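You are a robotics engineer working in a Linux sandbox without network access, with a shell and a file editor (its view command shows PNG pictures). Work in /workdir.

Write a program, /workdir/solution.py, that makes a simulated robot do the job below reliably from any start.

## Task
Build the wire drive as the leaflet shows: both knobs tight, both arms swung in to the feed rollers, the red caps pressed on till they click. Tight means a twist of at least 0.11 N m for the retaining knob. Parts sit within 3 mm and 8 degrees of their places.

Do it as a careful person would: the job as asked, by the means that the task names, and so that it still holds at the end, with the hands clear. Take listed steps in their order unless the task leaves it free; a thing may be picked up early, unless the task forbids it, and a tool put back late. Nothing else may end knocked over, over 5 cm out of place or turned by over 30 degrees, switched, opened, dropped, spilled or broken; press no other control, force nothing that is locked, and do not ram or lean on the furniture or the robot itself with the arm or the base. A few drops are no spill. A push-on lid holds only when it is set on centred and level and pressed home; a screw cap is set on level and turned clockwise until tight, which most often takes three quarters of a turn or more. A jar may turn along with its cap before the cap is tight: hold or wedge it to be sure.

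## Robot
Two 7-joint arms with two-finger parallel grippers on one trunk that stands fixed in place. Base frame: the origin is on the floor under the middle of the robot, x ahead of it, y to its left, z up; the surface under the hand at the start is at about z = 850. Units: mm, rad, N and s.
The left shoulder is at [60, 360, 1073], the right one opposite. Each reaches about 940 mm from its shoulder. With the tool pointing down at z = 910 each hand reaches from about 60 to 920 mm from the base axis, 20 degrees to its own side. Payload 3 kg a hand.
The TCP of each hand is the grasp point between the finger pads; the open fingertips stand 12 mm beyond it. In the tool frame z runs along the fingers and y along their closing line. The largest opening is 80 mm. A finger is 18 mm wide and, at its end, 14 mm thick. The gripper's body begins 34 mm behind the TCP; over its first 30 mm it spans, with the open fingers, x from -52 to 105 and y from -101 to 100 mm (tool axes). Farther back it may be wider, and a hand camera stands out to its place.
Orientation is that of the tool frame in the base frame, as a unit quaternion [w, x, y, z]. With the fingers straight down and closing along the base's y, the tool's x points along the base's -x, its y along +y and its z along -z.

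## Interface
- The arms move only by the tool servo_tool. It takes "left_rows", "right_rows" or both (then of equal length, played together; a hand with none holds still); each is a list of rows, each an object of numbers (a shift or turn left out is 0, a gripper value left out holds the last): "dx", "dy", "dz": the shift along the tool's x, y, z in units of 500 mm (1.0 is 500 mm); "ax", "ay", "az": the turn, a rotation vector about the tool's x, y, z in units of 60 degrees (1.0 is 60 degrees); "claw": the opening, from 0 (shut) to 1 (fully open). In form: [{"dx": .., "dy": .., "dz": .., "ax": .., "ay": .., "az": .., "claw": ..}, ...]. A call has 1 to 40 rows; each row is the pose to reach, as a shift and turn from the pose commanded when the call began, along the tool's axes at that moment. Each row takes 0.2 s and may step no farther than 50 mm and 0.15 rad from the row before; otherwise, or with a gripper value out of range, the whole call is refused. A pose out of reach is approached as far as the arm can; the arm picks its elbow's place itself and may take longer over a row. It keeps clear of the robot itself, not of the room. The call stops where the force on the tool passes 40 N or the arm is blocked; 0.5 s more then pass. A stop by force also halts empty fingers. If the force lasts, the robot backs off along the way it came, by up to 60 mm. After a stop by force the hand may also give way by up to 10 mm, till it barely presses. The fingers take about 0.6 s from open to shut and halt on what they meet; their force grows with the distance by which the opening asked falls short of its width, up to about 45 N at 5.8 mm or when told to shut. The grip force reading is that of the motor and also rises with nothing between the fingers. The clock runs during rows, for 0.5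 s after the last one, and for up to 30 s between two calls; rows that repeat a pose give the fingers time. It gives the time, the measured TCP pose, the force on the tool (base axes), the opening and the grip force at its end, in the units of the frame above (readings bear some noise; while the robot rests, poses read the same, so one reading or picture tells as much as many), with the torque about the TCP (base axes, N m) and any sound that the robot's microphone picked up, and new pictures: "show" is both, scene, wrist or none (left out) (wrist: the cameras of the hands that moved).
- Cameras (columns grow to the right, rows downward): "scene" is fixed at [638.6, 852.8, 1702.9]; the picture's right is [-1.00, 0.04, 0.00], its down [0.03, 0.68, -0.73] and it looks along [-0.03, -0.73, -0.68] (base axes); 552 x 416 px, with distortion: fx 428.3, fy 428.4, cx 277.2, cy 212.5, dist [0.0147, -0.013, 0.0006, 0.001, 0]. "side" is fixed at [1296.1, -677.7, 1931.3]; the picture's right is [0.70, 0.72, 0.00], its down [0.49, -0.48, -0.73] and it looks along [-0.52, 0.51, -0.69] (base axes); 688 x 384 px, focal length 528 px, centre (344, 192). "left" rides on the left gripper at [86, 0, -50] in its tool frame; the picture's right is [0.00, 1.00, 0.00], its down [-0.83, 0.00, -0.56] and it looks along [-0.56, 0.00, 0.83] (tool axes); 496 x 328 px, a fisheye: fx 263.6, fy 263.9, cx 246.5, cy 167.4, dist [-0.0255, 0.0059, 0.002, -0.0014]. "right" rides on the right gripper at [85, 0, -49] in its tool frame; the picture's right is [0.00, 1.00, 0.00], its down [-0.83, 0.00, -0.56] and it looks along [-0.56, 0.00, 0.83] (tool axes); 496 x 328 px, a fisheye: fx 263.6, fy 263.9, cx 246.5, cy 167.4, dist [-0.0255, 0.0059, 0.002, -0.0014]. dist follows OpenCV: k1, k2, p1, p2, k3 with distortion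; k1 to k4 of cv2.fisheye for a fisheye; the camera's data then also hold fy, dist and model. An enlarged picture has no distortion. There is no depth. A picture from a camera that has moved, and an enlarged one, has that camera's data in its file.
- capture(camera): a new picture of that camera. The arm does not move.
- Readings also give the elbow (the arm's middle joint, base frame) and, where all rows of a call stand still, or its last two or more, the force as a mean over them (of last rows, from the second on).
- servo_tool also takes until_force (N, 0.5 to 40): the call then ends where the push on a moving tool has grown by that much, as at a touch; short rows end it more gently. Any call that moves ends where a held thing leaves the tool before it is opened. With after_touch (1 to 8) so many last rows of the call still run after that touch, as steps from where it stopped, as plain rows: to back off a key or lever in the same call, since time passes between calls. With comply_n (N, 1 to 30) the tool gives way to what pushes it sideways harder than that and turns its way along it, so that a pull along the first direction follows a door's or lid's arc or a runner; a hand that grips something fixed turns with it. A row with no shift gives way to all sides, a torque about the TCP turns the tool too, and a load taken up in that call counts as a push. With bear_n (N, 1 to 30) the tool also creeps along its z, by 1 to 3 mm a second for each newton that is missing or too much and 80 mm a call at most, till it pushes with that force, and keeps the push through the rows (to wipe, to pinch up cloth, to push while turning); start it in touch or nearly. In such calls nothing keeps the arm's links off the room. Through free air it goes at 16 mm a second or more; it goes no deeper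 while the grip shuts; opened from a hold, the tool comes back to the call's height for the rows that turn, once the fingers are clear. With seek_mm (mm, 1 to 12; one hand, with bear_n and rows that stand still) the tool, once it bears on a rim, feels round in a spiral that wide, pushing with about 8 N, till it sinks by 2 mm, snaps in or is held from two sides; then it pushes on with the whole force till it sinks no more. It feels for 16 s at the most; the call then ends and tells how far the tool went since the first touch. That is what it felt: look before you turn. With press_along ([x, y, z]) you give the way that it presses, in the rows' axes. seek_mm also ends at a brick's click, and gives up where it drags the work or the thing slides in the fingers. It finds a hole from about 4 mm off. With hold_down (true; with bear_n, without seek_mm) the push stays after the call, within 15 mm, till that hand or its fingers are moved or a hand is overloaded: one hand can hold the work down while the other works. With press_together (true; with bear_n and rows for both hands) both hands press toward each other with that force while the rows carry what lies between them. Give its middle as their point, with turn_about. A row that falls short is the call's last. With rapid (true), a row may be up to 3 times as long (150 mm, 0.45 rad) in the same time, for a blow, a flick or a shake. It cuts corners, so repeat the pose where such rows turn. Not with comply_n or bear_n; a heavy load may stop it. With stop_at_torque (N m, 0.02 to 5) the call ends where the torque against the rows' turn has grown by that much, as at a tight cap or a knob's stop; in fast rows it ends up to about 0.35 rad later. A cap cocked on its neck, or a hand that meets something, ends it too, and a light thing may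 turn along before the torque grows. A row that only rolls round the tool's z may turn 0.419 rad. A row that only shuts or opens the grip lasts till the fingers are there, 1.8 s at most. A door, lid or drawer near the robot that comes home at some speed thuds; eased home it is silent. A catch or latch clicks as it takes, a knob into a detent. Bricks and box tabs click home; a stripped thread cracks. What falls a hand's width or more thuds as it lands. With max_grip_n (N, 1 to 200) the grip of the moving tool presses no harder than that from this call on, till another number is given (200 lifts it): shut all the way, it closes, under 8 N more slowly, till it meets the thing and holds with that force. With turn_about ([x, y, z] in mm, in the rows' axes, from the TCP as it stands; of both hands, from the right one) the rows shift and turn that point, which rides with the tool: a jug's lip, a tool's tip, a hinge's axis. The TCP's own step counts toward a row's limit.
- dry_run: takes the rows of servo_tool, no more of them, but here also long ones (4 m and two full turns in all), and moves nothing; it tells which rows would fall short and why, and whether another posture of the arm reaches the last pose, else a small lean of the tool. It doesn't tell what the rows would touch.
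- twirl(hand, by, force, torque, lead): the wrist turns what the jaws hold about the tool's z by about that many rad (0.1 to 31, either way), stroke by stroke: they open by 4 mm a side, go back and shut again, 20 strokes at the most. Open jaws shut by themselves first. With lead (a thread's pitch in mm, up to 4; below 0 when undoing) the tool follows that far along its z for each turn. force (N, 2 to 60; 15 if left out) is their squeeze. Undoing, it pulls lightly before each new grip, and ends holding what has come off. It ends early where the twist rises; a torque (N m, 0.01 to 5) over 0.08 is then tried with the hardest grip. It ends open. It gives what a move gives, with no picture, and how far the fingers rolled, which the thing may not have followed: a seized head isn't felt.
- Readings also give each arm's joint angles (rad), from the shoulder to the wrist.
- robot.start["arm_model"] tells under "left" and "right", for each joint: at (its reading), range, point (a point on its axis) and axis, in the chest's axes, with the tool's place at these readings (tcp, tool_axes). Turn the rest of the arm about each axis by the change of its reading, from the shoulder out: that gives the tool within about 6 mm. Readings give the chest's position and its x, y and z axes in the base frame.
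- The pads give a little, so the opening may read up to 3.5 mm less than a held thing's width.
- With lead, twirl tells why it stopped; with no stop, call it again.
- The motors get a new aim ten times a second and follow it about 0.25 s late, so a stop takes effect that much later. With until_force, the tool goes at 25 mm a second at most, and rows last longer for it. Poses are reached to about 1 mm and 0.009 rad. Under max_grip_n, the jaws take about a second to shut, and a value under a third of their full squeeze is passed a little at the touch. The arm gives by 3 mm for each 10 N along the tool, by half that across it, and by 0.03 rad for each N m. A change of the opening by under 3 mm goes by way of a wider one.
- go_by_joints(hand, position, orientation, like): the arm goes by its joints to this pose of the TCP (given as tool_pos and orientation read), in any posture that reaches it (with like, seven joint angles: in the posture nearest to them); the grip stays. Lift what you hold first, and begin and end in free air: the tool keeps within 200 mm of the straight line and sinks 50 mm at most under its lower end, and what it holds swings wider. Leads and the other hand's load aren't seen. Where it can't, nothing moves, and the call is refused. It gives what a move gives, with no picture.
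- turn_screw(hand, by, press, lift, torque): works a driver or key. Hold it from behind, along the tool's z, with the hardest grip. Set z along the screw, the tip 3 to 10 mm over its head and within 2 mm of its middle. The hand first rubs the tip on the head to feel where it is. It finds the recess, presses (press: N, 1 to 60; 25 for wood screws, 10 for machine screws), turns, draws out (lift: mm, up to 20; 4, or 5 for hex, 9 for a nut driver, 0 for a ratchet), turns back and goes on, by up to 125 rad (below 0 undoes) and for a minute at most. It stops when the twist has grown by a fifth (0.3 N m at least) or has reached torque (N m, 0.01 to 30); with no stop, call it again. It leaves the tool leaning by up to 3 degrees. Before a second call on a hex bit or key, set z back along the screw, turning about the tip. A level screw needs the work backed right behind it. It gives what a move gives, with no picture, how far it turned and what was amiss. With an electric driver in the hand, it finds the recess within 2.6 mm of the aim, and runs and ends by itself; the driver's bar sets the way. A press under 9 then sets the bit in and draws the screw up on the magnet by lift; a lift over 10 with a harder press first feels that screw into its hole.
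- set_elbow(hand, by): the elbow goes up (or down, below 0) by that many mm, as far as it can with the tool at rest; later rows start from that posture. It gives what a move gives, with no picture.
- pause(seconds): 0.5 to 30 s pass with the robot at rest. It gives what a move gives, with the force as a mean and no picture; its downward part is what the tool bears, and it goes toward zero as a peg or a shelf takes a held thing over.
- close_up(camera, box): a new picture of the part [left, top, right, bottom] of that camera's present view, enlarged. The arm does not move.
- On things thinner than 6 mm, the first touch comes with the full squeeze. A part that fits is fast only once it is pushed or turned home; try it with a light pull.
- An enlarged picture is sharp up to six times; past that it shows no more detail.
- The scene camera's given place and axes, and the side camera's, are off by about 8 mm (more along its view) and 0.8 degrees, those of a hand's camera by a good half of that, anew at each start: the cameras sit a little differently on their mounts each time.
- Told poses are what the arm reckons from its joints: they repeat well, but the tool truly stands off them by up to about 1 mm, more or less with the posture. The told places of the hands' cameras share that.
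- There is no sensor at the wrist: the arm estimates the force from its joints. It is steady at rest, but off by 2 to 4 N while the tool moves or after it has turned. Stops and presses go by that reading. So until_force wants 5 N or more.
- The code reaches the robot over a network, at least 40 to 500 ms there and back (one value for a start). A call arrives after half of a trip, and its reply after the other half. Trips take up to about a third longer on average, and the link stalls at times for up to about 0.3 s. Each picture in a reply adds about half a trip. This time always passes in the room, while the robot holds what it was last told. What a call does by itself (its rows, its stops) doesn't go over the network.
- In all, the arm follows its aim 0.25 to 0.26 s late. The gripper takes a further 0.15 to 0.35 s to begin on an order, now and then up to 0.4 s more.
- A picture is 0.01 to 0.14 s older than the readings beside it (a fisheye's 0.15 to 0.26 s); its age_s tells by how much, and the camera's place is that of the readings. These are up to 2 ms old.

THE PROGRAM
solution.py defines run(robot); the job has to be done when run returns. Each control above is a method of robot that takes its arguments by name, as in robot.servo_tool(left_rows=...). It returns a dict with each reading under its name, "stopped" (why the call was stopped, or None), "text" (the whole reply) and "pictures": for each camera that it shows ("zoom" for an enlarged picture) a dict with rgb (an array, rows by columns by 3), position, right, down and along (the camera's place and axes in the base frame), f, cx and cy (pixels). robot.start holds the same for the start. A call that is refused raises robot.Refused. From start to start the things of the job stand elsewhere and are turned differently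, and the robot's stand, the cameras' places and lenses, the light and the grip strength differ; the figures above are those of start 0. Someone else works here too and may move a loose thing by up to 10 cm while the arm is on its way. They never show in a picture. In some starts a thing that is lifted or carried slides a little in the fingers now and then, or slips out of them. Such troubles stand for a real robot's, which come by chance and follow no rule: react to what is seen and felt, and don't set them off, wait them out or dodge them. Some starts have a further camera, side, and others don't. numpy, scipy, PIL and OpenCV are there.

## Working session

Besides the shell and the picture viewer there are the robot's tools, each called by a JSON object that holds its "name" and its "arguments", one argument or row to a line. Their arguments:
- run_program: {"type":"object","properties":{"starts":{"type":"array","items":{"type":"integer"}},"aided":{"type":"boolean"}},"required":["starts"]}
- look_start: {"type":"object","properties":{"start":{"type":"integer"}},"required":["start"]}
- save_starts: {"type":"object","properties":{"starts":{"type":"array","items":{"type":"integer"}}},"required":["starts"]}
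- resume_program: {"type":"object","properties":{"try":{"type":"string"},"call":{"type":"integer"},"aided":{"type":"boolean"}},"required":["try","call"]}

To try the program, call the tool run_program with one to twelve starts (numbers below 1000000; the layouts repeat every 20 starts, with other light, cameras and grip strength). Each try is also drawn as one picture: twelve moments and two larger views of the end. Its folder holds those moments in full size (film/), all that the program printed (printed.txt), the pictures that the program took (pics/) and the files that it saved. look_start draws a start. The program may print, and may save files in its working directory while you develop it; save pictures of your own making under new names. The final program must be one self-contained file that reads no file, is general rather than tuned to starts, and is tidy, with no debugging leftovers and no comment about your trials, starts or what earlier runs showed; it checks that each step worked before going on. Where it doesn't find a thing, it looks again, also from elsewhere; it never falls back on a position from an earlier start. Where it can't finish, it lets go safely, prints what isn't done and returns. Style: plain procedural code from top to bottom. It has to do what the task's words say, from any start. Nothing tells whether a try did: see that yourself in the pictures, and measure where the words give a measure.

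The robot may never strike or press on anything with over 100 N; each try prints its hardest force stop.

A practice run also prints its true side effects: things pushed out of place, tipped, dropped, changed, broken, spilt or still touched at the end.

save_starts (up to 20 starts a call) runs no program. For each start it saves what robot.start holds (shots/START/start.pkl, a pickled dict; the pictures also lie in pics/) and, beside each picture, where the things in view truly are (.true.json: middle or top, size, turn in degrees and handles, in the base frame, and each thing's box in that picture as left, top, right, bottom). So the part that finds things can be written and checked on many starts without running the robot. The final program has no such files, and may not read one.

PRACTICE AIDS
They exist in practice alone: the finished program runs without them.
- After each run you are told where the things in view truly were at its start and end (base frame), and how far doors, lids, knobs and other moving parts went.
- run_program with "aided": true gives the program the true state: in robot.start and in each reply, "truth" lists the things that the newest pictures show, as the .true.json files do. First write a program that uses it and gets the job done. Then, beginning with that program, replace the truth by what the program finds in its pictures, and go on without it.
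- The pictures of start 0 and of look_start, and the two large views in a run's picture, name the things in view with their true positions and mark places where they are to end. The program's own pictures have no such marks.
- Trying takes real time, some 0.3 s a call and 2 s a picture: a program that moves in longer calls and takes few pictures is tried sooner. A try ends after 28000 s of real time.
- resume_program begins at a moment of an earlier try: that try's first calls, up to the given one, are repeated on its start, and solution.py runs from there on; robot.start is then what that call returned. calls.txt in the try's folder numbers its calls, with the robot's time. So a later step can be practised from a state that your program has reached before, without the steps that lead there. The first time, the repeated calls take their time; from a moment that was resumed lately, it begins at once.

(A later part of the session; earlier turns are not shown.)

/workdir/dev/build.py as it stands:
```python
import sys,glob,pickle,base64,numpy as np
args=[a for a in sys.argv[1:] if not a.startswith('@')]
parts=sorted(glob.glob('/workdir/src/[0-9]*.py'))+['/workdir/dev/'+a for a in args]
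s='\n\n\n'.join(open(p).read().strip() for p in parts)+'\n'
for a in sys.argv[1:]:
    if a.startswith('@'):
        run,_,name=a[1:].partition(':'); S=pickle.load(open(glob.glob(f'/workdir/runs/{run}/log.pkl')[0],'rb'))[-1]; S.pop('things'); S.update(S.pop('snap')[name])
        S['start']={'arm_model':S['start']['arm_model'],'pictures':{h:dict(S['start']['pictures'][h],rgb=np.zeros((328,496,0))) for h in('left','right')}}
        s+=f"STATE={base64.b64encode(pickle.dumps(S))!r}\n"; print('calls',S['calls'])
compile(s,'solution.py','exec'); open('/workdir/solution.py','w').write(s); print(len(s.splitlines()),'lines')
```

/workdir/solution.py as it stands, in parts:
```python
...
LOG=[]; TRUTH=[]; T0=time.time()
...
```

{"name": "run_program", "arguments": {
  "starts": [218,219,220,221,222,223,224,225,226]
}}

```text
start 218: the program ran to its end; ended at 1535 s after 649 calls; force stops 0; side effects: none; picture: runs/034_start218/film.png
truly, at the start (base frame, mm): middle wire guide middle [762.0, -208.0, 865.0], turned -118.0 degrees; inlet wire guide middle [500.0, 250.0, 869.0], turned -143.0 degrees; drive pinion middle [666.0, 266.0, 876.0], turned 165.0 degrees; gear wheel middle [719.0, 146.0, 863.0], turned 99.0 degrees; feed roller middle [622.0, -401.0, 872.0], turned -7.0 degrees; pressure arm middle [744.0, 307.0, 878.0], turned -90.0 degrees; gear wheel middle [639.0, 370.0, 868.0], turned -174.0 degrees; feed roller middle [712.0, -269.0, 872.0], turned 75.0 degrees; pressure arm middle [557.0, -250.0, 878.0], turned -106.0 degrees; retaining knob middle [678.0, -207.0, 859.0], turned -74.0 degrees; pivot cap middle [551.0, 132.0, 858.0], turned 13.0 degrees; retaining knob middle [628.0, -464.0, 859.0], turned 52.0 degrees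; pivot cap middle [739.0, -466.0, 858.0], turned -164.0 degrees; roller board middle [663.0, -344.0, 858.0], turned -90.0 degrees; wire drive housing middle [675.0, -40.0, 890.0], turned -90.0 degrees; gear board middle [675.0, 265.0, 858.0], turned -90.0 degrees
truly, at the end (base frame, mm): middle wire guide middle [661.0, -33.0, 915.0], turned -90.0 degrees; inlet wire guide middle [661.0, 46.0, 915.0], turned -90.0 degrees; drive pinion middle [625.0, -33.0, 910.0], turned 178.0 degrees; gear wheel middle [642.0, 3.0, 905.0], turned 96.0 degrees; feed roller middle [642.0, -69.0, 916.0], turned -29.0 degrees; pressure arm middle [690.0, 22.0, 912.0], turned -117.0 degrees; gear wheel middle [642.0, -69.0, 905.0], turned 20.0 degrees; feed roller middle [642.0, 2.0, 916.0], turned 45.0 degrees; pressure arm middle [689.0, -89.0, 912.0], turned 118.0 degrees; retaining knob middle [642.0, 3.0, 931.0], turned -39.0 degrees; pivot cap middle [704.0, 49.0, 931.0], turned 36.0 degrees; retaining knob middle [642.0, -69.0, 931.0], turned 116.0 degrees; pivot cap middle [703.0, -115.0, 931.0], turned -98.0 degrees; emergency stop knob middle [440.0, 583.0, 932.0], slid to 0.0 (shut 0.0, open 7.0); axis far button middle [385.0, 662.0, 910.0], slid to -0.0 (shut 0.0, open 4.0)
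truly, parts that move: emergency stop knob slides from 0 (shut) to 7 (open) mm: 0 at the start, 0 to 0 on the way, 0 at the end; axis far button slides from 0 (shut) to 4 (open) mm: -0 at the start, -0 to -0 on the way, -0 at the end; axis carriage slides from 0 (shut) to 1300 (open) mm: 0 at the start, 0 to 0 on the way, 0 at the end
The wire drive is built.

start 219: the program ran to its end; ended at 1337 s after 602 calls; force stops 0; side effects: none; picture: runs/034_start219/film.png
truly, at the start (base frame, mm): middle wire guide middle [587.0, -311.0, 881.0], turned 83.0 degrees; inlet wire guide middle [472.0, 460.0, 881.0], turned 101.0 degrees; drive pinion middle [536.0, 268.0, 876.0], turned -123.0 degrees; gear wheel middle [618.0, 470.0, 868.0], turned 134.0 degrees; feed roller middle [591.0, -183.0, 872.0], turned -135.0 degrees; pressure arm middle [663.0, 250.0, 871.0], turned -158.0 degrees; gear wheel middle [549.0, 374.0, 871.0], turned 39.0 degrees; feed roller middle [503.0, -233.0, 872.0], turned -43.0 degrees; pressure arm middle [668.0, -243.0, 878.0], turned -118.0 degrees; retaining knob middle [618.0, -115.0, 859.0], turned 177.0 degrees; pivot cap middle [434.0, 256.0, 858.0], turned -30.0 degrees; retaining knob middle [449.0, -302.0, 875.0], turned 149.0 degrees; pivot cap middle [539.0, -364.0, 858.0], turned -161.0 degrees; roller board middle [575.0, -245.0, 858.0], turned -90.0 degrees; gear board middle [575.0, 365.0, 858.0], turned -90.0 degrees; wire drive housing middle [575.0, 60.0, 890.0], turned -90.0 degrees
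truly, at the end (base frame, mm): middle wire guide middle [562.0, 67.0, 915.0], turned 90.0 degrees; inlet wire guide middle [561.0, 146.0, 915.0], turned -90.0 degrees; drive pinion middle [525.0, 67.0, 910.0], turned -110.0 degrees; gear wheel middle [543.0, 31.0, 905.0], turned 150.0 degrees; feed roller middle [542.0, 103.0, 916.0], turned -38.0 degrees; pressure arm middle [590.0, 123.0, 912.0], turned -119.0 degrees; gear wheel middle [543.0, 103.0, 905.0], turned -4.0 degrees; feed roller middle [542.0, 31.0, 916.0], turned -86.0 degrees; pressure arm middle [590.0, 11.0, 912.0], turned 118.0 degrees; retaining knob middle [543.0, 103.0, 931.0], turned 102.0 degrees; pivot cap middle [604.0, 149.0, 931.0], turned 29.0 degrees; retaining knob middle [543.0, 31.0, 931.0], turned -174.0 degrees; pivot cap middle [604.0, -15.0, 931.0], turned -88.0 degrees; emergency stop knob middle [340.0, 683.0, 932.0], slid to 0.0 (shut 0.0, open 7.0); axis far button middle [285.0, 762.0, 910.0], slid to -0.0 (shut 0.0, open 4.0); axis home button middle [285.0, 812.0, 910.0], slid to -0.0 (shut 0.0, open 4.0)
truly, parts that move: emergency stop knob slides from 0 (shut) to 7 (open) mm: 0 at the start, 0 to 0 on the way, 0 at the end; axis far button slides from 0 (shut) to 4 (open) mm: -0 at the start, -0 to -0 on the way, -0 at the end; axis home button slides from 0 (shut) to 4 (open) mm: -0 at the start, -0 to -0 on the way, -0 at the end; axis carriage slides from 0 (shut) to 1300 (open) mm: 0 at the start, 0 to 0 on the way, 0 at the end
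The wire drive is built.

start 220: the program ran to its end; ended at 1352 s after 620 calls; force stops 0; side effects: none; picture: runs/034_start220/film.png
truly, at the start (base frame, mm): middle wire guide middle [648.0, -311.0, 881.0], turned 83.0 degrees; inlet wire guide middle [422.0, 250.0, 865.0], turned 157.0 degrees; drive pinion middle [433.0, 137.0, 860.0], turned 95.0 degrees; gear wheel middle [477.0, 354.0, 871.0], turned 130.0 degrees; feed roller middle [435.0, 61.0, 856.0], turned 95.0 degrees; pressure arm middle [667.0, 326.0, 878.0], turned -78.0 degrees; gear wheel middle [576.0, 380.0, 871.0], turned 1.0 degrees; feed roller middle [526.0, -231.0, 872.0], turned 90.0 degrees; pressure arm middle [431.0, -98.0, 862.0], turned 49.0 degrees; retaining knob middle [607.0, -180.0, 859.0], turned 76.0 degrees; pivot cap middle [509.0, 222.0, 874.0], turned 52.0 degrees; retaining knob middle [625.0, -259.0, 875.0], turned -58.0 degrees; pivot cap middle [615.0, -140.0, 858.0], turned 93.0 degrees; roller board middle [575.0, -295.0, 858.0], turned -90.0 degrees; wire drive housing middle [575.0, 10.0, 890.0], turned -90.0 degrees; gear board middle [575.0, 315.0, 858.0], turned -90.0 degrees
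truly, at the end (base frame, mm): middle wire guide middle [561.0, 17.0, 915.0], turned 90.0 degrees; inlet wire guide middle [562.0, 96.0, 915.0], turned -91.0 degrees; drive pinion middle [525.0, 17.0, 910.0], turned 137.0 degrees; gear wheel middle [543.0, 53.0, 905.0], turned 93.0 degrees; feed roller middle [543.0, 53.0, 916.0], turned 25.0 degrees; pressure arm middle [590.0, 73.0, 912.0], turned -117.0 degrees; gear wheel middle [543.0, -19.0, 905.0], turned -41.0 degrees; feed roller middle [542.0, -19.0, 916.0], turned 52.0 degrees; pressure arm middle [589.0, -39.0, 912.0], turned 118.0 degrees; retaining knob middle [542.0, 53.0, 931.0], turned -20.0 degrees; pivot cap middle [603.0, -65.0, 931.0], turned 4.0 degrees; retaining knob middle [542.0, -19.0, 931.0], turned -29.0 degrees; pivot cap middle [604.0, 99.0, 931.0], turned -15.0 degrees; emergency stop knob middle [340.0, 633.0, 932.0], slid to 0.0 (shut 0.0, open 7.0); axis far button middle [285.0, 712.0, 910.0], slid to -0.0 (shut 0.0, open 4.0); axis home button middle [285.0, 762.0, 910.0], slid to -0.0 (shut 0.0, open 4.0)
truly, parts that move: emergency stop knob slides from 0 (shut) to 7 (open) mm: 0 at the start, 0 to 0 on the way, 0 at the end; axis far button slides from 0 (shut) to 4 (open) mm: -0 at the start, -0 to -0 on the way, -0 at the end; axis home button slides from 0 (shut) to 4 (open) mm: -0 at the start, -0 to -0 on the way, -0 at the end; axis carriage slides from 0 (shut) to 1300 (open) mm: 0 at the start, 0 to 0 on the way, 0 at the end
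first gear: stopped in row 6 (left hand): the held thing left the tool; the commanded pose is now the measured one
The wire drive is built.

start 221: the program ran to its end; ended at 1397 s after 693 calls; force stops 0; side effects: none; picture: runs/034_start221/film.png
truly, at the start (base frame, mm): middle wire guide middle [581.0, -258.0, 865.0], turned 102.0 degrees; inlet wire guide middle [534.0, 306.0, 881.0], turned 103.0 degrees; drive pinion middle [472.0, 319.0, 869.0], turned -1.0 degrees; gear wheel middle [433.0, 19.0, 855.0], turned -29.0 degrees; feed roller middle [451.0, -159.0, 856.0], turned 49.0 degrees; pressure arm middle [638.0, 302.0, 878.0], turned 125.0 degrees; gear wheel middle [451.0, 228.0, 868.0], turned 19.0 degrees; feed roller middle [599.0, -496.0, 872.0], turned 149.0 degrees; pressure arm middle [665.0, -411.0, 878.0], turned -44.0 degrees; retaining knob middle [546.0, -430.0, 875.0], turned -90.0 degrees; pivot cap middle [611.0, 73.0, 858.0], turned -45.0 degrees; retaining knob middle [574.0, -366.0, 875.0], turned 145.0 degrees; pivot cap middle [444.0, -423.0, 860.0], turned -89.0 degrees; wire drive housing middle [575.0, -90.0, 890.0], turned -90.0 degrees; roller board middle [586.0, -400.0, 858.0], turned -91.0 degrees; gear board middle [589.0, 236.0, 858.0], turned -74.0 degrees
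truly, at the end (base frame, mm): middle wire guide middle [561.0, -84.0, 915.0], turned -90.0 degrees; inlet wire guide middle [560.0, -4.0, 915.0], turned -90.0 degrees; drive pinion middle [525.0, -83.0, 910.0], turned -86.0 degrees; gear wheel middle [542.0, -47.0, 905.0], turned 41.0 degrees; feed roller middle [541.0, -47.0, 916.0], turned -19.0 degrees; pressure arm middle [589.0, -27.0, 912.0], turned -118.0 degrees; gear wheel middle [542.0, -119.0, 905.0], turned 102.0 degrees; feed roller middle [542.0, -120.0, 916.0], turned 142.0 degrees; pressure arm middle [589.0, -139.0, 912.0], turned 118.0 degrees; retaining knob middle [542.0, -119.0, 931.0], turned -57.0 degrees; pivot cap middle [603.0, -1.0, 931.0], turned -1.0 degrees; retaining knob middle [542.0, -47.0, 931.0], turned -172.0 degrees; pivot cap middle [603.0, -165.0, 931.0], turned -44.0 degrees; emergency stop knob middle [340.0, 533.0, 932.0], slid to 0.0 (shut 0.0, open 7.0); axis far button middle [285.0, 612.0, 910.0], slid to -0.0 (shut 0.0, open 4.0); axis home button middle [285.0, 662.0, 910.0], slid to -0.0 (shut 0.0, open 4.0)
truly, parts that move: emergency stop knob slides from 0 (shut) to 7 (open) mm: 0 at the start, 0 to 0 on the way, 0 at the end; axis far button slides from 0 (shut) to 4 (open) mm: -0 at the start, -0 to -0 on the way, -0 at the end; axis home button slides from 0 (shut) to 4 (open) mm: -0 at the start, -0 to -0 on the way, -0 at the end; axis carriage slides from 0 (shut) to 1300 (open) mm: 0 at the start, 0 to 0 on the way, 0 at the end
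The wire drive is built.

start 222: the program ran to its end; ended at 1452 s after 609 calls; force stops 0; side effects: none; picture: runs/034_start222/film.png
truly, at the start (base frame, mm): middle wire guide middle [589.0, -465.0, 865.0], turned 161.0 degrees; inlet wire guide middle [704.0, 265.0, 881.0], turned 23.0 degrees; drive pinion middle [495.0, 256.0, 870.0], turned 102.0 degrees; gear wheel middle [587.0, 134.0, 855.0], turned 118.0 degrees; feed roller middle [646.0, -426.0, 872.0], turned -85.0 degrees; pressure arm middle [520.0, 162.0, 877.0], turned -116.0 degrees; gear wheel middle [482.0, -14.0, 855.0], turned 172.0 degrees; feed roller middle [589.0, -243.0, 872.0], turned -98.0 degrees; pressure arm middle [621.0, -333.0, 878.0], turned 83.0 degrees; retaining knob middle [508.0, -124.0, 859.0], turned -164.0 degrees; pivot cap middle [716.0, 188.0, 874.0], turned -104.0 degrees; retaining knob middle [529.0, -245.0, 875.0], turned -34.0 degrees; pivot cap middle [563.0, -194.0, 858.0], turned -180.0 degrees; gear board middle [633.0, 277.0, 858.0], turned -85.0 degrees; roller board middle [581.0, -332.0, 858.0], turned -91.0 degrees; wire drive housing middle [625.0, -40.0, 890.0], turned -90.0 degrees
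truly, at the end (base frame, mm): middle wire guide middle [612.0, -33.0, 915.0], turned -90.0 degrees; inlet wire guide middle [612.0, 45.0, 915.0], turned -90.0 degrees; drive pinion middle [576.0, -33.0, 910.0], turned -69.0 degrees; gear wheel middle [593.0, 2.0, 905.0], turned -44.0 degrees; feed roller middle [593.0, -69.0, 916.0], turned -101.0 degrees; pressure arm middle [640.0, 22.0, 912.0], turned -117.0 degrees; gear wheel middle [593.0, -69.0, 905.0], turned 107.0 degrees; feed roller middle [593.0, 2.0, 916.0], turned -115.0 degrees; pressure arm middle [640.0, -89.0, 912.0], turned 117.0 degrees; retaining knob middle [593.0, 3.0, 931.0], turned -178.0 degrees; pivot cap middle [654.0, 49.0, 931.0], turned -93.0 degrees; retaining knob middle [593.0, -69.0, 931.0], turned -18.0 degrees; pivot cap middle [654.0, -115.0, 931.0], turned 86.0 degrees; emergency stop knob middle [390.0, 584.0, 932.0], slid to 0.0 (shut 0.0, open 7.0); steel test strip middle [580.0, -590.0, 853.0], turned -87.0 degrees
truly, parts that move: emergency stop knob slides from 0 (shut) to 7 (open) mm: 0 at the start, 0 to 0 on the way, 0 at the end; axis carriage slides from 0 (shut) to 1300 (open) mm: 0 at the start, 0 to 0 on the way, 0 at the end
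middle guide: the middle guide is no longer where it was
The wire drive is built.

start 223: the program ran to its end; ended at 1503 s after 697 calls; force stops 0; side effects: none; picture: runs/034_start223/film.png
truly, at the start (base frame, mm): middle wire guide middle [491.0, -142.0, 865.0], turned -76.0 degrees; inlet wire guide middle [508.0, 161.0, 865.0], turned 56.0 degrees; drive pinion middle [700.0, 351.0, 876.0], turned -76.0 degrees; gear wheel middle [607.0, 192.0, 855.0], turned -149.0 degrees; feed roller middle [550.0, -306.0, 872.0], turned -41.0 degrees; pressure arm middle [609.0, 449.0, 871.0], turned -74.0 degrees; gear wheel middle [712.0, 242.0, 871.0], turned 166.0 degrees; feed roller middle [606.0, -375.0, 872.0], turned -173.0 degrees; pressure arm middle [708.0, -262.0, 878.0], turned -93.0 degrees; retaining knob middle [711.0, -153.0, 859.0], turned -142.0 degrees; pivot cap middle [467.0, 189.0, 858.0], turned -131.0 degrees; retaining knob middle [545.0, -432.0, 859.0], turned -3.0 degrees; pivot cap middle [569.0, -257.0, 874.0], turned 83.0 degrees; roller board middle [620.0, -298.0, 858.0], turned -93.0 degrees; gear board middle [628.0, 323.0, 858.0], turned -89.0 degrees; wire drive housing middle [625.0, 10.0, 890.0], turned -90.0 degrees
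truly, at the end (base frame, mm): middle wire guide middle [612.0, 17.0, 915.0], turned 90.0 degrees; inlet wire guide middle [612.0, 96.0, 915.0], turned -90.0 degrees; drive pinion middle [576.0, 17.0, 910.0], turned -60.0 degrees; gear wheel middle [593.0, 53.0, 905.0], turned -137.0 degrees; feed roller middle [593.0, 53.0, 916.0], turned 76.0 degrees; pressure arm middle [641.0, 73.0, 912.0], turned -117.0 degrees; gear wheel middle [593.0, -19.0, 905.0], turned 144.0 degrees; feed roller middle [593.0, -19.0, 916.0], turned 166.0 degrees; pressure arm middle [640.0, -39.0, 912.0], turned 118.0 degrees; retaining knob middle [593.0, 53.0, 931.0], turned -149.0 degrees; pivot cap middle [654.0, 99.0, 931.0], turned 104.0 degrees; retaining knob middle [593.0, -19.0, 931.0], turned -170.0 degrees; pivot cap middle [654.0, -65.0, 931.0], turned 101.0 degrees; emergency stop knob middle [390.0, 633.0, 932.0], slid to 0.0 (shut 0.0, open 7.0); axis far button middle [335.0, 712.0, 910.0], slid to -0.0 (shut 0.0, open 4.0); axis home button middle [335.0, 762.0, 910.0], slid to -0.0 (shut 0.0, open 4.0)
truly, parts that move: emergency stop knob slides from 0 (shut) to 7 (open) mm: 0 at the start, 0 to 0 on the way, 0 at the end; axis far button slides from 0 (shut) to 4 (open) mm: -0 at the start, -0 to -0 on the way, -0 at the end; axis home button slides from 0 (shut) to 4 (open) mm: -0 at the start, -0 to -0 on the way, -0 at the end; axis carriage slides from 0 (shut) to 1300 (open) mm: 0 at the start, 0 to 0 on the way, 0 at the end
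The wire drive is built.

start 224: the program ran to its end; ended at 1696 s after 680 calls; force stops 0; side effects: none; picture: runs/034_start224/film.png
truly, at the start (base frame, mm): middle wire guide middle [479.0, -108.0, 865.0], turned -156.0 degrees; inlet wire guide middle [562.0, 461.0, 881.0], turned 148.0 degrees; drive pinion middle [521.0, 265.0, 876.0], turned -162.0 degrees; gear wheel middle [614.0, 297.0, 871.0], turned 169.0 degrees; feed roller middle [594.0, -367.0, 856.0], turned -130.0 degrees; pressure arm middle [645.0, 412.0, 878.0], turned -67.0 degrees; gear wheel middle [489.0, 482.0, 863.0], turned -173.0 degrees; feed roller middle [572.0, -236.0, 872.0], turned 98.0 degrees; pressure arm middle [444.0, -276.0, 875.0], turned -178.0 degrees; retaining knob middle [438.0, -192.0, 862.0], turned 29.0 degrees; pivot cap middle [460.0, 196.0, 858.0], turned 40.0 degrees; retaining knob middle [658.0, -110.0, 859.0], turned -106.0 degrees; pivot cap middle [658.0, -279.0, 874.0], turned 166.0 degrees; gear board middle [608.0, 368.0, 858.0], turned -87.0 degrees; roller board middle [583.0, -245.0, 858.0], turned -89.0 degrees; hollow metal block middle [842.0, -59.0, 906.0], turned -90.0 degrees
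truly, at the end (base frame, mm): middle wire guide middle [561.0, 67.0, 915.0], turned 90.0 degrees; inlet wire guide middle [562.0, 146.0, 915.0], turned -90.0 degrees; drive pinion middle [526.0, 67.0, 910.0], turned -137.0 degrees; gear wheel middle [543.0, 103.0, 905.0], turned 137.0 degrees; feed roller middle [543.0, 31.0, 916.0], turned -109.0 degrees; pressure arm middle [590.0, 122.0, 912.0], turned -117.0 degrees; gear wheel middle [543.0, 30.0, 905.0], turned 30.0 degrees; feed roller middle [543.0, 103.0, 916.0], turned -159.0 degrees; pressure arm middle [590.0, 11.0, 912.0], turned 118.0 degrees; retaining knob middle [543.0, 31.0, 931.0], turned -137.0 degrees; pivot cap middle [603.0, 149.0, 931.0], turned 26.0 degrees; retaining knob middle [543.0, 103.0, 931.0], turned -18.0 degrees; pivot cap middle [604.0, -15.0, 931.0], turned -167.0 degrees; emergency stop knob middle [340.0, 683.0, 932.0], slid to 0.0 (shut 0.0, open 7.0); steel test strip middle [530.0, -490.0, 853.0], turned -87.0 degrees; steel test strip middle [525.0, -650.0, 853.0], turned -95.0 degrees
truly, parts that move: emergency stop knob slides from 0 (shut) to 7 (open) mm: 0 at the start, 0 to 0 on the way, 0 at the end; axis carriage slides from 0 (shut) to 1300 (open) mm: 0 at the start, 0 to 0 on the way, 0 at the end
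inlet guide: stopped in row 7 (left hand): the held thing left the tool; the commanded pose is now the measured one
The wire drive is built.

start 225: the program ran to its end; ended at 1395 s after 699 calls; force stops 0; side effects: none; picture: runs/034_start225/film.png
truly, at the start (base frame, mm): middle wire guide middle [565.0, -53.0, 865.0], turned 110.0 degrees; inlet wire guide middle [684.0, 281.0, 881.0], turned 144.0 degrees; drive pinion middle [628.0, 193.0, 860.0], turned -117.0 degrees; gear wheel middle [539.0, 279.0, 867.0], turned -78.0 degrees; feed roller middle [643.0, -153.0, 856.0], turned -163.0 degrees; pressure arm middle [770.0, 335.0, 878.0], turned 119.0 degrees; gear wheel middle [564.0, 438.0, 855.0], turned -89.0 degrees; feed roller middle [634.0, -313.0, 872.0], turned -37.0 degrees; pressure arm middle [728.0, -339.0, 878.0], turned -10.0 degrees; retaining knob middle [505.0, -363.0, 859.0], turned 153.0 degrees; pivot cap middle [685.0, 196.0, 858.0], turned -167.0 degrees; retaining knob middle [737.0, -443.0, 859.0], turned 104.0 degrees; pivot cap middle [755.0, -145.0, 858.0], turned 57.0 degrees; roller board middle [688.0, -299.0, 858.0], turned -91.0 degrees; gear board middle [675.0, 315.0, 858.0], turned -90.0 degrees; wire drive housing middle [675.0, 10.0, 890.0], turned -90.0 degrees
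truly, at the end (base frame, mm): middle wire guide middle [661.0, 17.0, 915.0], turned 89.0 degrees; inlet wire guide middle [661.0, 96.0, 915.0], turned -90.0 degrees; drive pinion middle [625.0, 17.0, 910.0], turned -75.0 degrees; gear wheel middle [642.0, 53.0, 905.0], turned -172.0 degrees; feed roller middle [642.0, 53.0, 916.0], turned -156.0 degrees; pressure arm middle [690.0, 73.0, 912.0], turned -119.0 degrees; gear wheel middle [642.0, -19.0, 905.0], turned -101.0 degrees; feed roller middle [642.0, -19.0, 916.0], turned -63.0 degrees; pressure arm middle [689.0, -39.0, 912.0], turned 117.0 degrees; retaining knob middle [642.0, 53.0, 931.0], turned -110.0 degrees; pivot cap middle [704.0, 99.0, 931.0], turned -133.0 degrees; retaining knob middle [642.0, -19.0, 931.0], turned -83.0 degrees; pivot cap middle [702.0, -65.0, 931.0], turned 115.0 degrees; emergency stop knob middle [440.0, 634.0, 932.0], slid to 0.0 (shut 0.0, open 7.0); axis far button middle [385.0, 712.0, 910.0], slid to -0.0 (shut 0.0, open 4.0); axis home button middle [385.0, 762.0, 910.0], slid to -0.0 (shut 0.0, open 4.0)
truly, parts that move: emergency stop knob slides from 0 (shut) to 7 (open) mm: 0 at the start, 0 to 0 on the way, 0 at the end; axis far button slides from 0 (shut) to 4 (open) mm: -0 at the start, -0 to -0 on the way, -0 at the end; axis home button slides from 0 (shut) to 4 (open) mm: -0 at the start, -0 to -0 on the way, -0 at the end; axis carriage slides from 0 (shut) to 1300 (open) mm: 0 at the start, 0 to 0 on the way, 0 at the end
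The wire drive is built.

start 226: the program ran to its end; ended at 1702 s after 712 calls; force stops 0; side effects: none; picture: runs/034_start226/film.png
truly, at the start (base frame, mm): middle wire guide middle [503.0, -240.0, 863.0], turned -103.0 degrees; inlet wire guide middle [536.0, 145.0, 865.0], turned -145.0 degrees; drive pinion middle [543.0, 1.0, 860.0], turned -97.0 degrees; gear wheel middle [562.0, 226.0, 869.0], turned 83.0 degrees; feed roller middle [643.0, -409.0, 865.0], turned 105.0 degrees; pressure arm middle [634.0, 398.0, 878.0], turned -116.0 degrees; gear wheel middle [768.0, 327.0, 871.0], turned -48.0 degrees; feed roller middle [549.0, -147.0, 856.0], turned -57.0 degrees; pressure arm middle [661.0, -240.0, 878.0], turned 142.0 degrees; retaining knob middle [613.0, -161.0, 859.0], turned 31.0 degrees; pivot cap middle [768.0, 232.0, 858.0], turned 117.0 degrees; retaining knob middle [712.0, -439.0, 859.0], turned 28.0 degrees; pivot cap middle [725.0, -314.0, 874.0], turned 159.0 degrees; roller board middle [675.0, -295.0, 858.0], turned -90.0 degrees; gear board middle [676.0, 339.0, 858.0], turned -86.0 degrees; wire drive housing middle [675.0, 10.0, 890.0], turned -90.0 degrees
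truly, at the end (base frame, mm): middle wire guide middle [662.0, 17.0, 915.0], turned 90.0 degrees; inlet wire guide middle [661.0, 96.0, 915.0], turned -90.0 degrees; drive pinion middle [626.0, 17.0, 910.0], turned -95.0 degrees; gear wheel middle [643.0, 53.0, 905.0], turned -74.0 degrees; feed roller middle [643.0, -19.0, 916.0], turned 114.0 degrees; pressure arm middle [690.0, 73.0, 912.0], turned -117.0 degrees; gear wheel middle [643.0, -19.0, 905.0], turned -84.0 degrees; feed roller middle [643.0, 53.0, 916.0], turned -31.0 degrees; pressure arm middle [690.0, -39.0, 912.0], turned 118.0 degrees; retaining knob middle [642.0, 53.0, 931.0], turned 75.0 degrees; pivot cap middle [703.0, 99.0, 931.0], turned 161.0 degrees; retaining knob middle [643.0, -19.0, 931.0], turned 68.0 degrees; pivot cap middle [704.0, -65.0, 931.0], turned 179.0 degrees; emergency stop knob middle [440.0, 633.0, 932.0], slid to 0.0 (shut 0.0, open 7.0); axis far button middle [385.0, 712.0, 910.0], slid to -0.0 (shut 0.0, open 4.0)
truly, parts that move: emergency stop knob slides from 0 (shut) to 7 (open) mm: 0 at the start, 0 to 0 on the way, 0 at the end; axis far button slides from 0 (shut) to 4 (open) mm: -0 at the start, -0 to -0 on the way, -0 at the end; axis carriage slides from 0 (shut) to 1300 (open) mm: 0 at the start, 0 to 0 on the way, 0 at the end
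first knob: the knob is no longer where it was
The wire drive is built.
```

```bash
cd /workdir; for d in runs/033_* runs/034_*; do echo "$d twist-stops $(grep -c 'twirl.*twist' $d/trace.txt) snaps $(grep -c 'HEARD.*snap' $d/trace.txt) other $(grep HEARD $d/trace.txt | grep -v snap | sed 's/.*HEARD//' | tr -d '\n' | cut -c1-120) unwinds $(grep -c UNWIND $d/trace.txt)"; done
```

```text
runs/033_start209 twist-stops 4 snaps 2 other  unwinds 0
runs/033_start210 twist-stops 4 snaps 2 other  unwinds 1
runs/033_start211 twist-stops 4 snaps 2 other  unwinds 1
runs/033_start212 twist-stops 4 snaps 2 other  unwinds 3
runs/033_start213 twist-stops 4 snaps 2 other  unwinds 3
runs/033_start214 twist-stops 4 snaps 2 other  unwinds 0
runs/033_start215 twist-stops 4 snaps 2 other  unwinds 3
runs/033_start216 twist-stops 4 snaps 2 other  unwinds 2
runs/033_start217 twist-stops 4 snaps 2 other  unwinds 2
runs/034_start218 twist-stops 4 snaps 2 other  unwinds 1
runs/034_start219 twist-stops 4 snaps 2 other  unwinds 0
runs/034_start220 twist-stops 4 snaps 2 other  unwinds 0
runs/034_start221 twist-stops 4 snaps 2 other  unwinds 2
runs/034_start222 twist-stops 4 snaps 2 other  unwinds 1
runs/034_start223 twist-stops 4 snaps 2 other  unwinds 0
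runs/034_start224 twist-stops 4 snaps 2 other  unwinds 1
runs/034_start225 twist-stops 4 snaps 2 other  unwinds 1
runs/034_start226 twist-stops 4 snaps 2 other  unwinds 1
```

View /workdir/runs/034_start224/film.png

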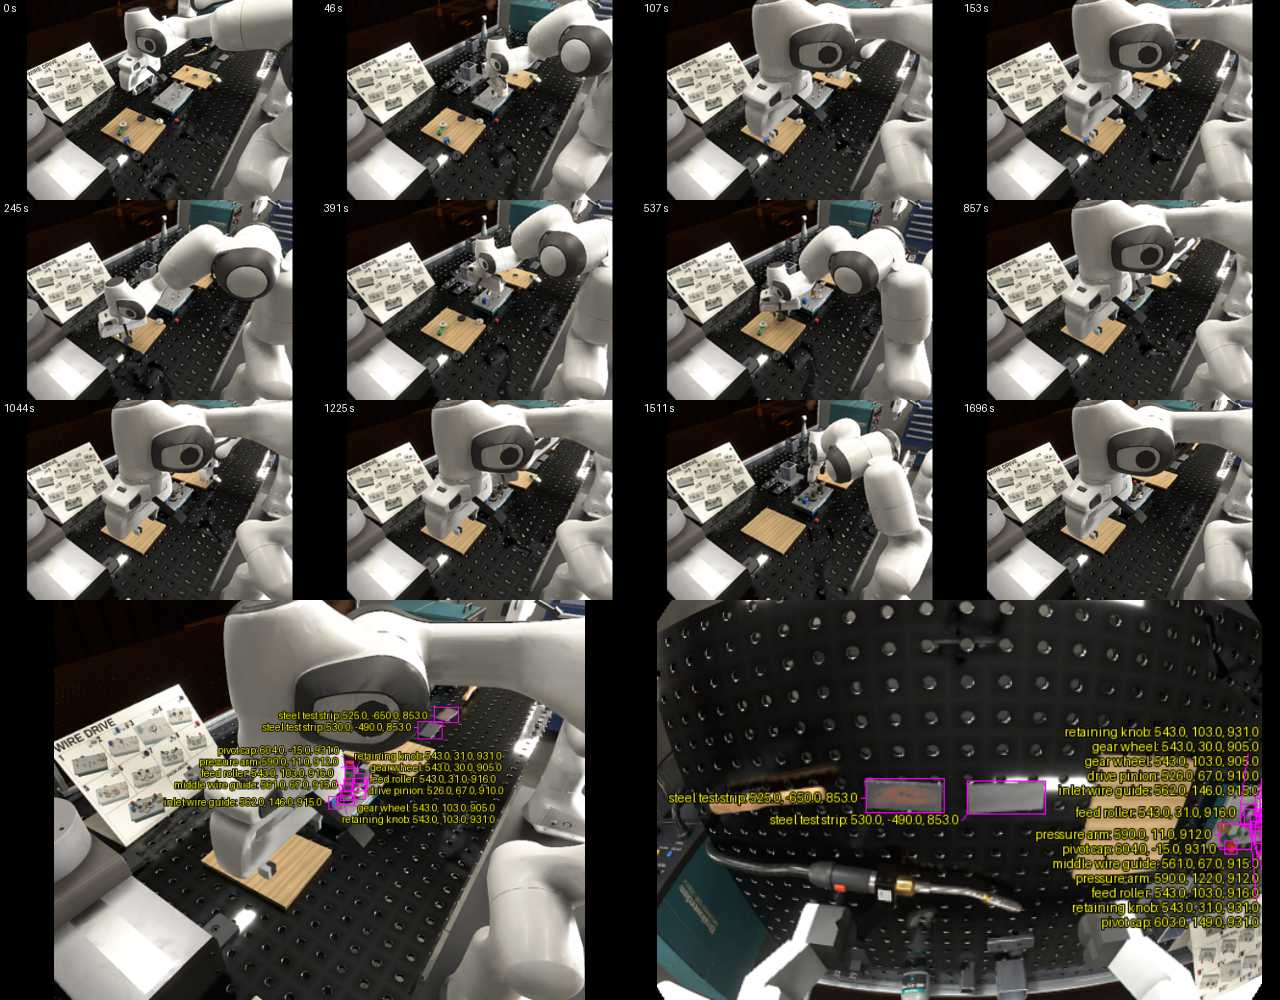

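```bash
cd /workdir && diff -r src bak/src_1850 && python3 dev/build.py && awk 'length>120' solution.py | wc -l; grep -c "trace\|pickle\|LOG" solution.py; cp solution.py bak/solution_clean_1850.py
```

```text
2052 lines
0
0
```

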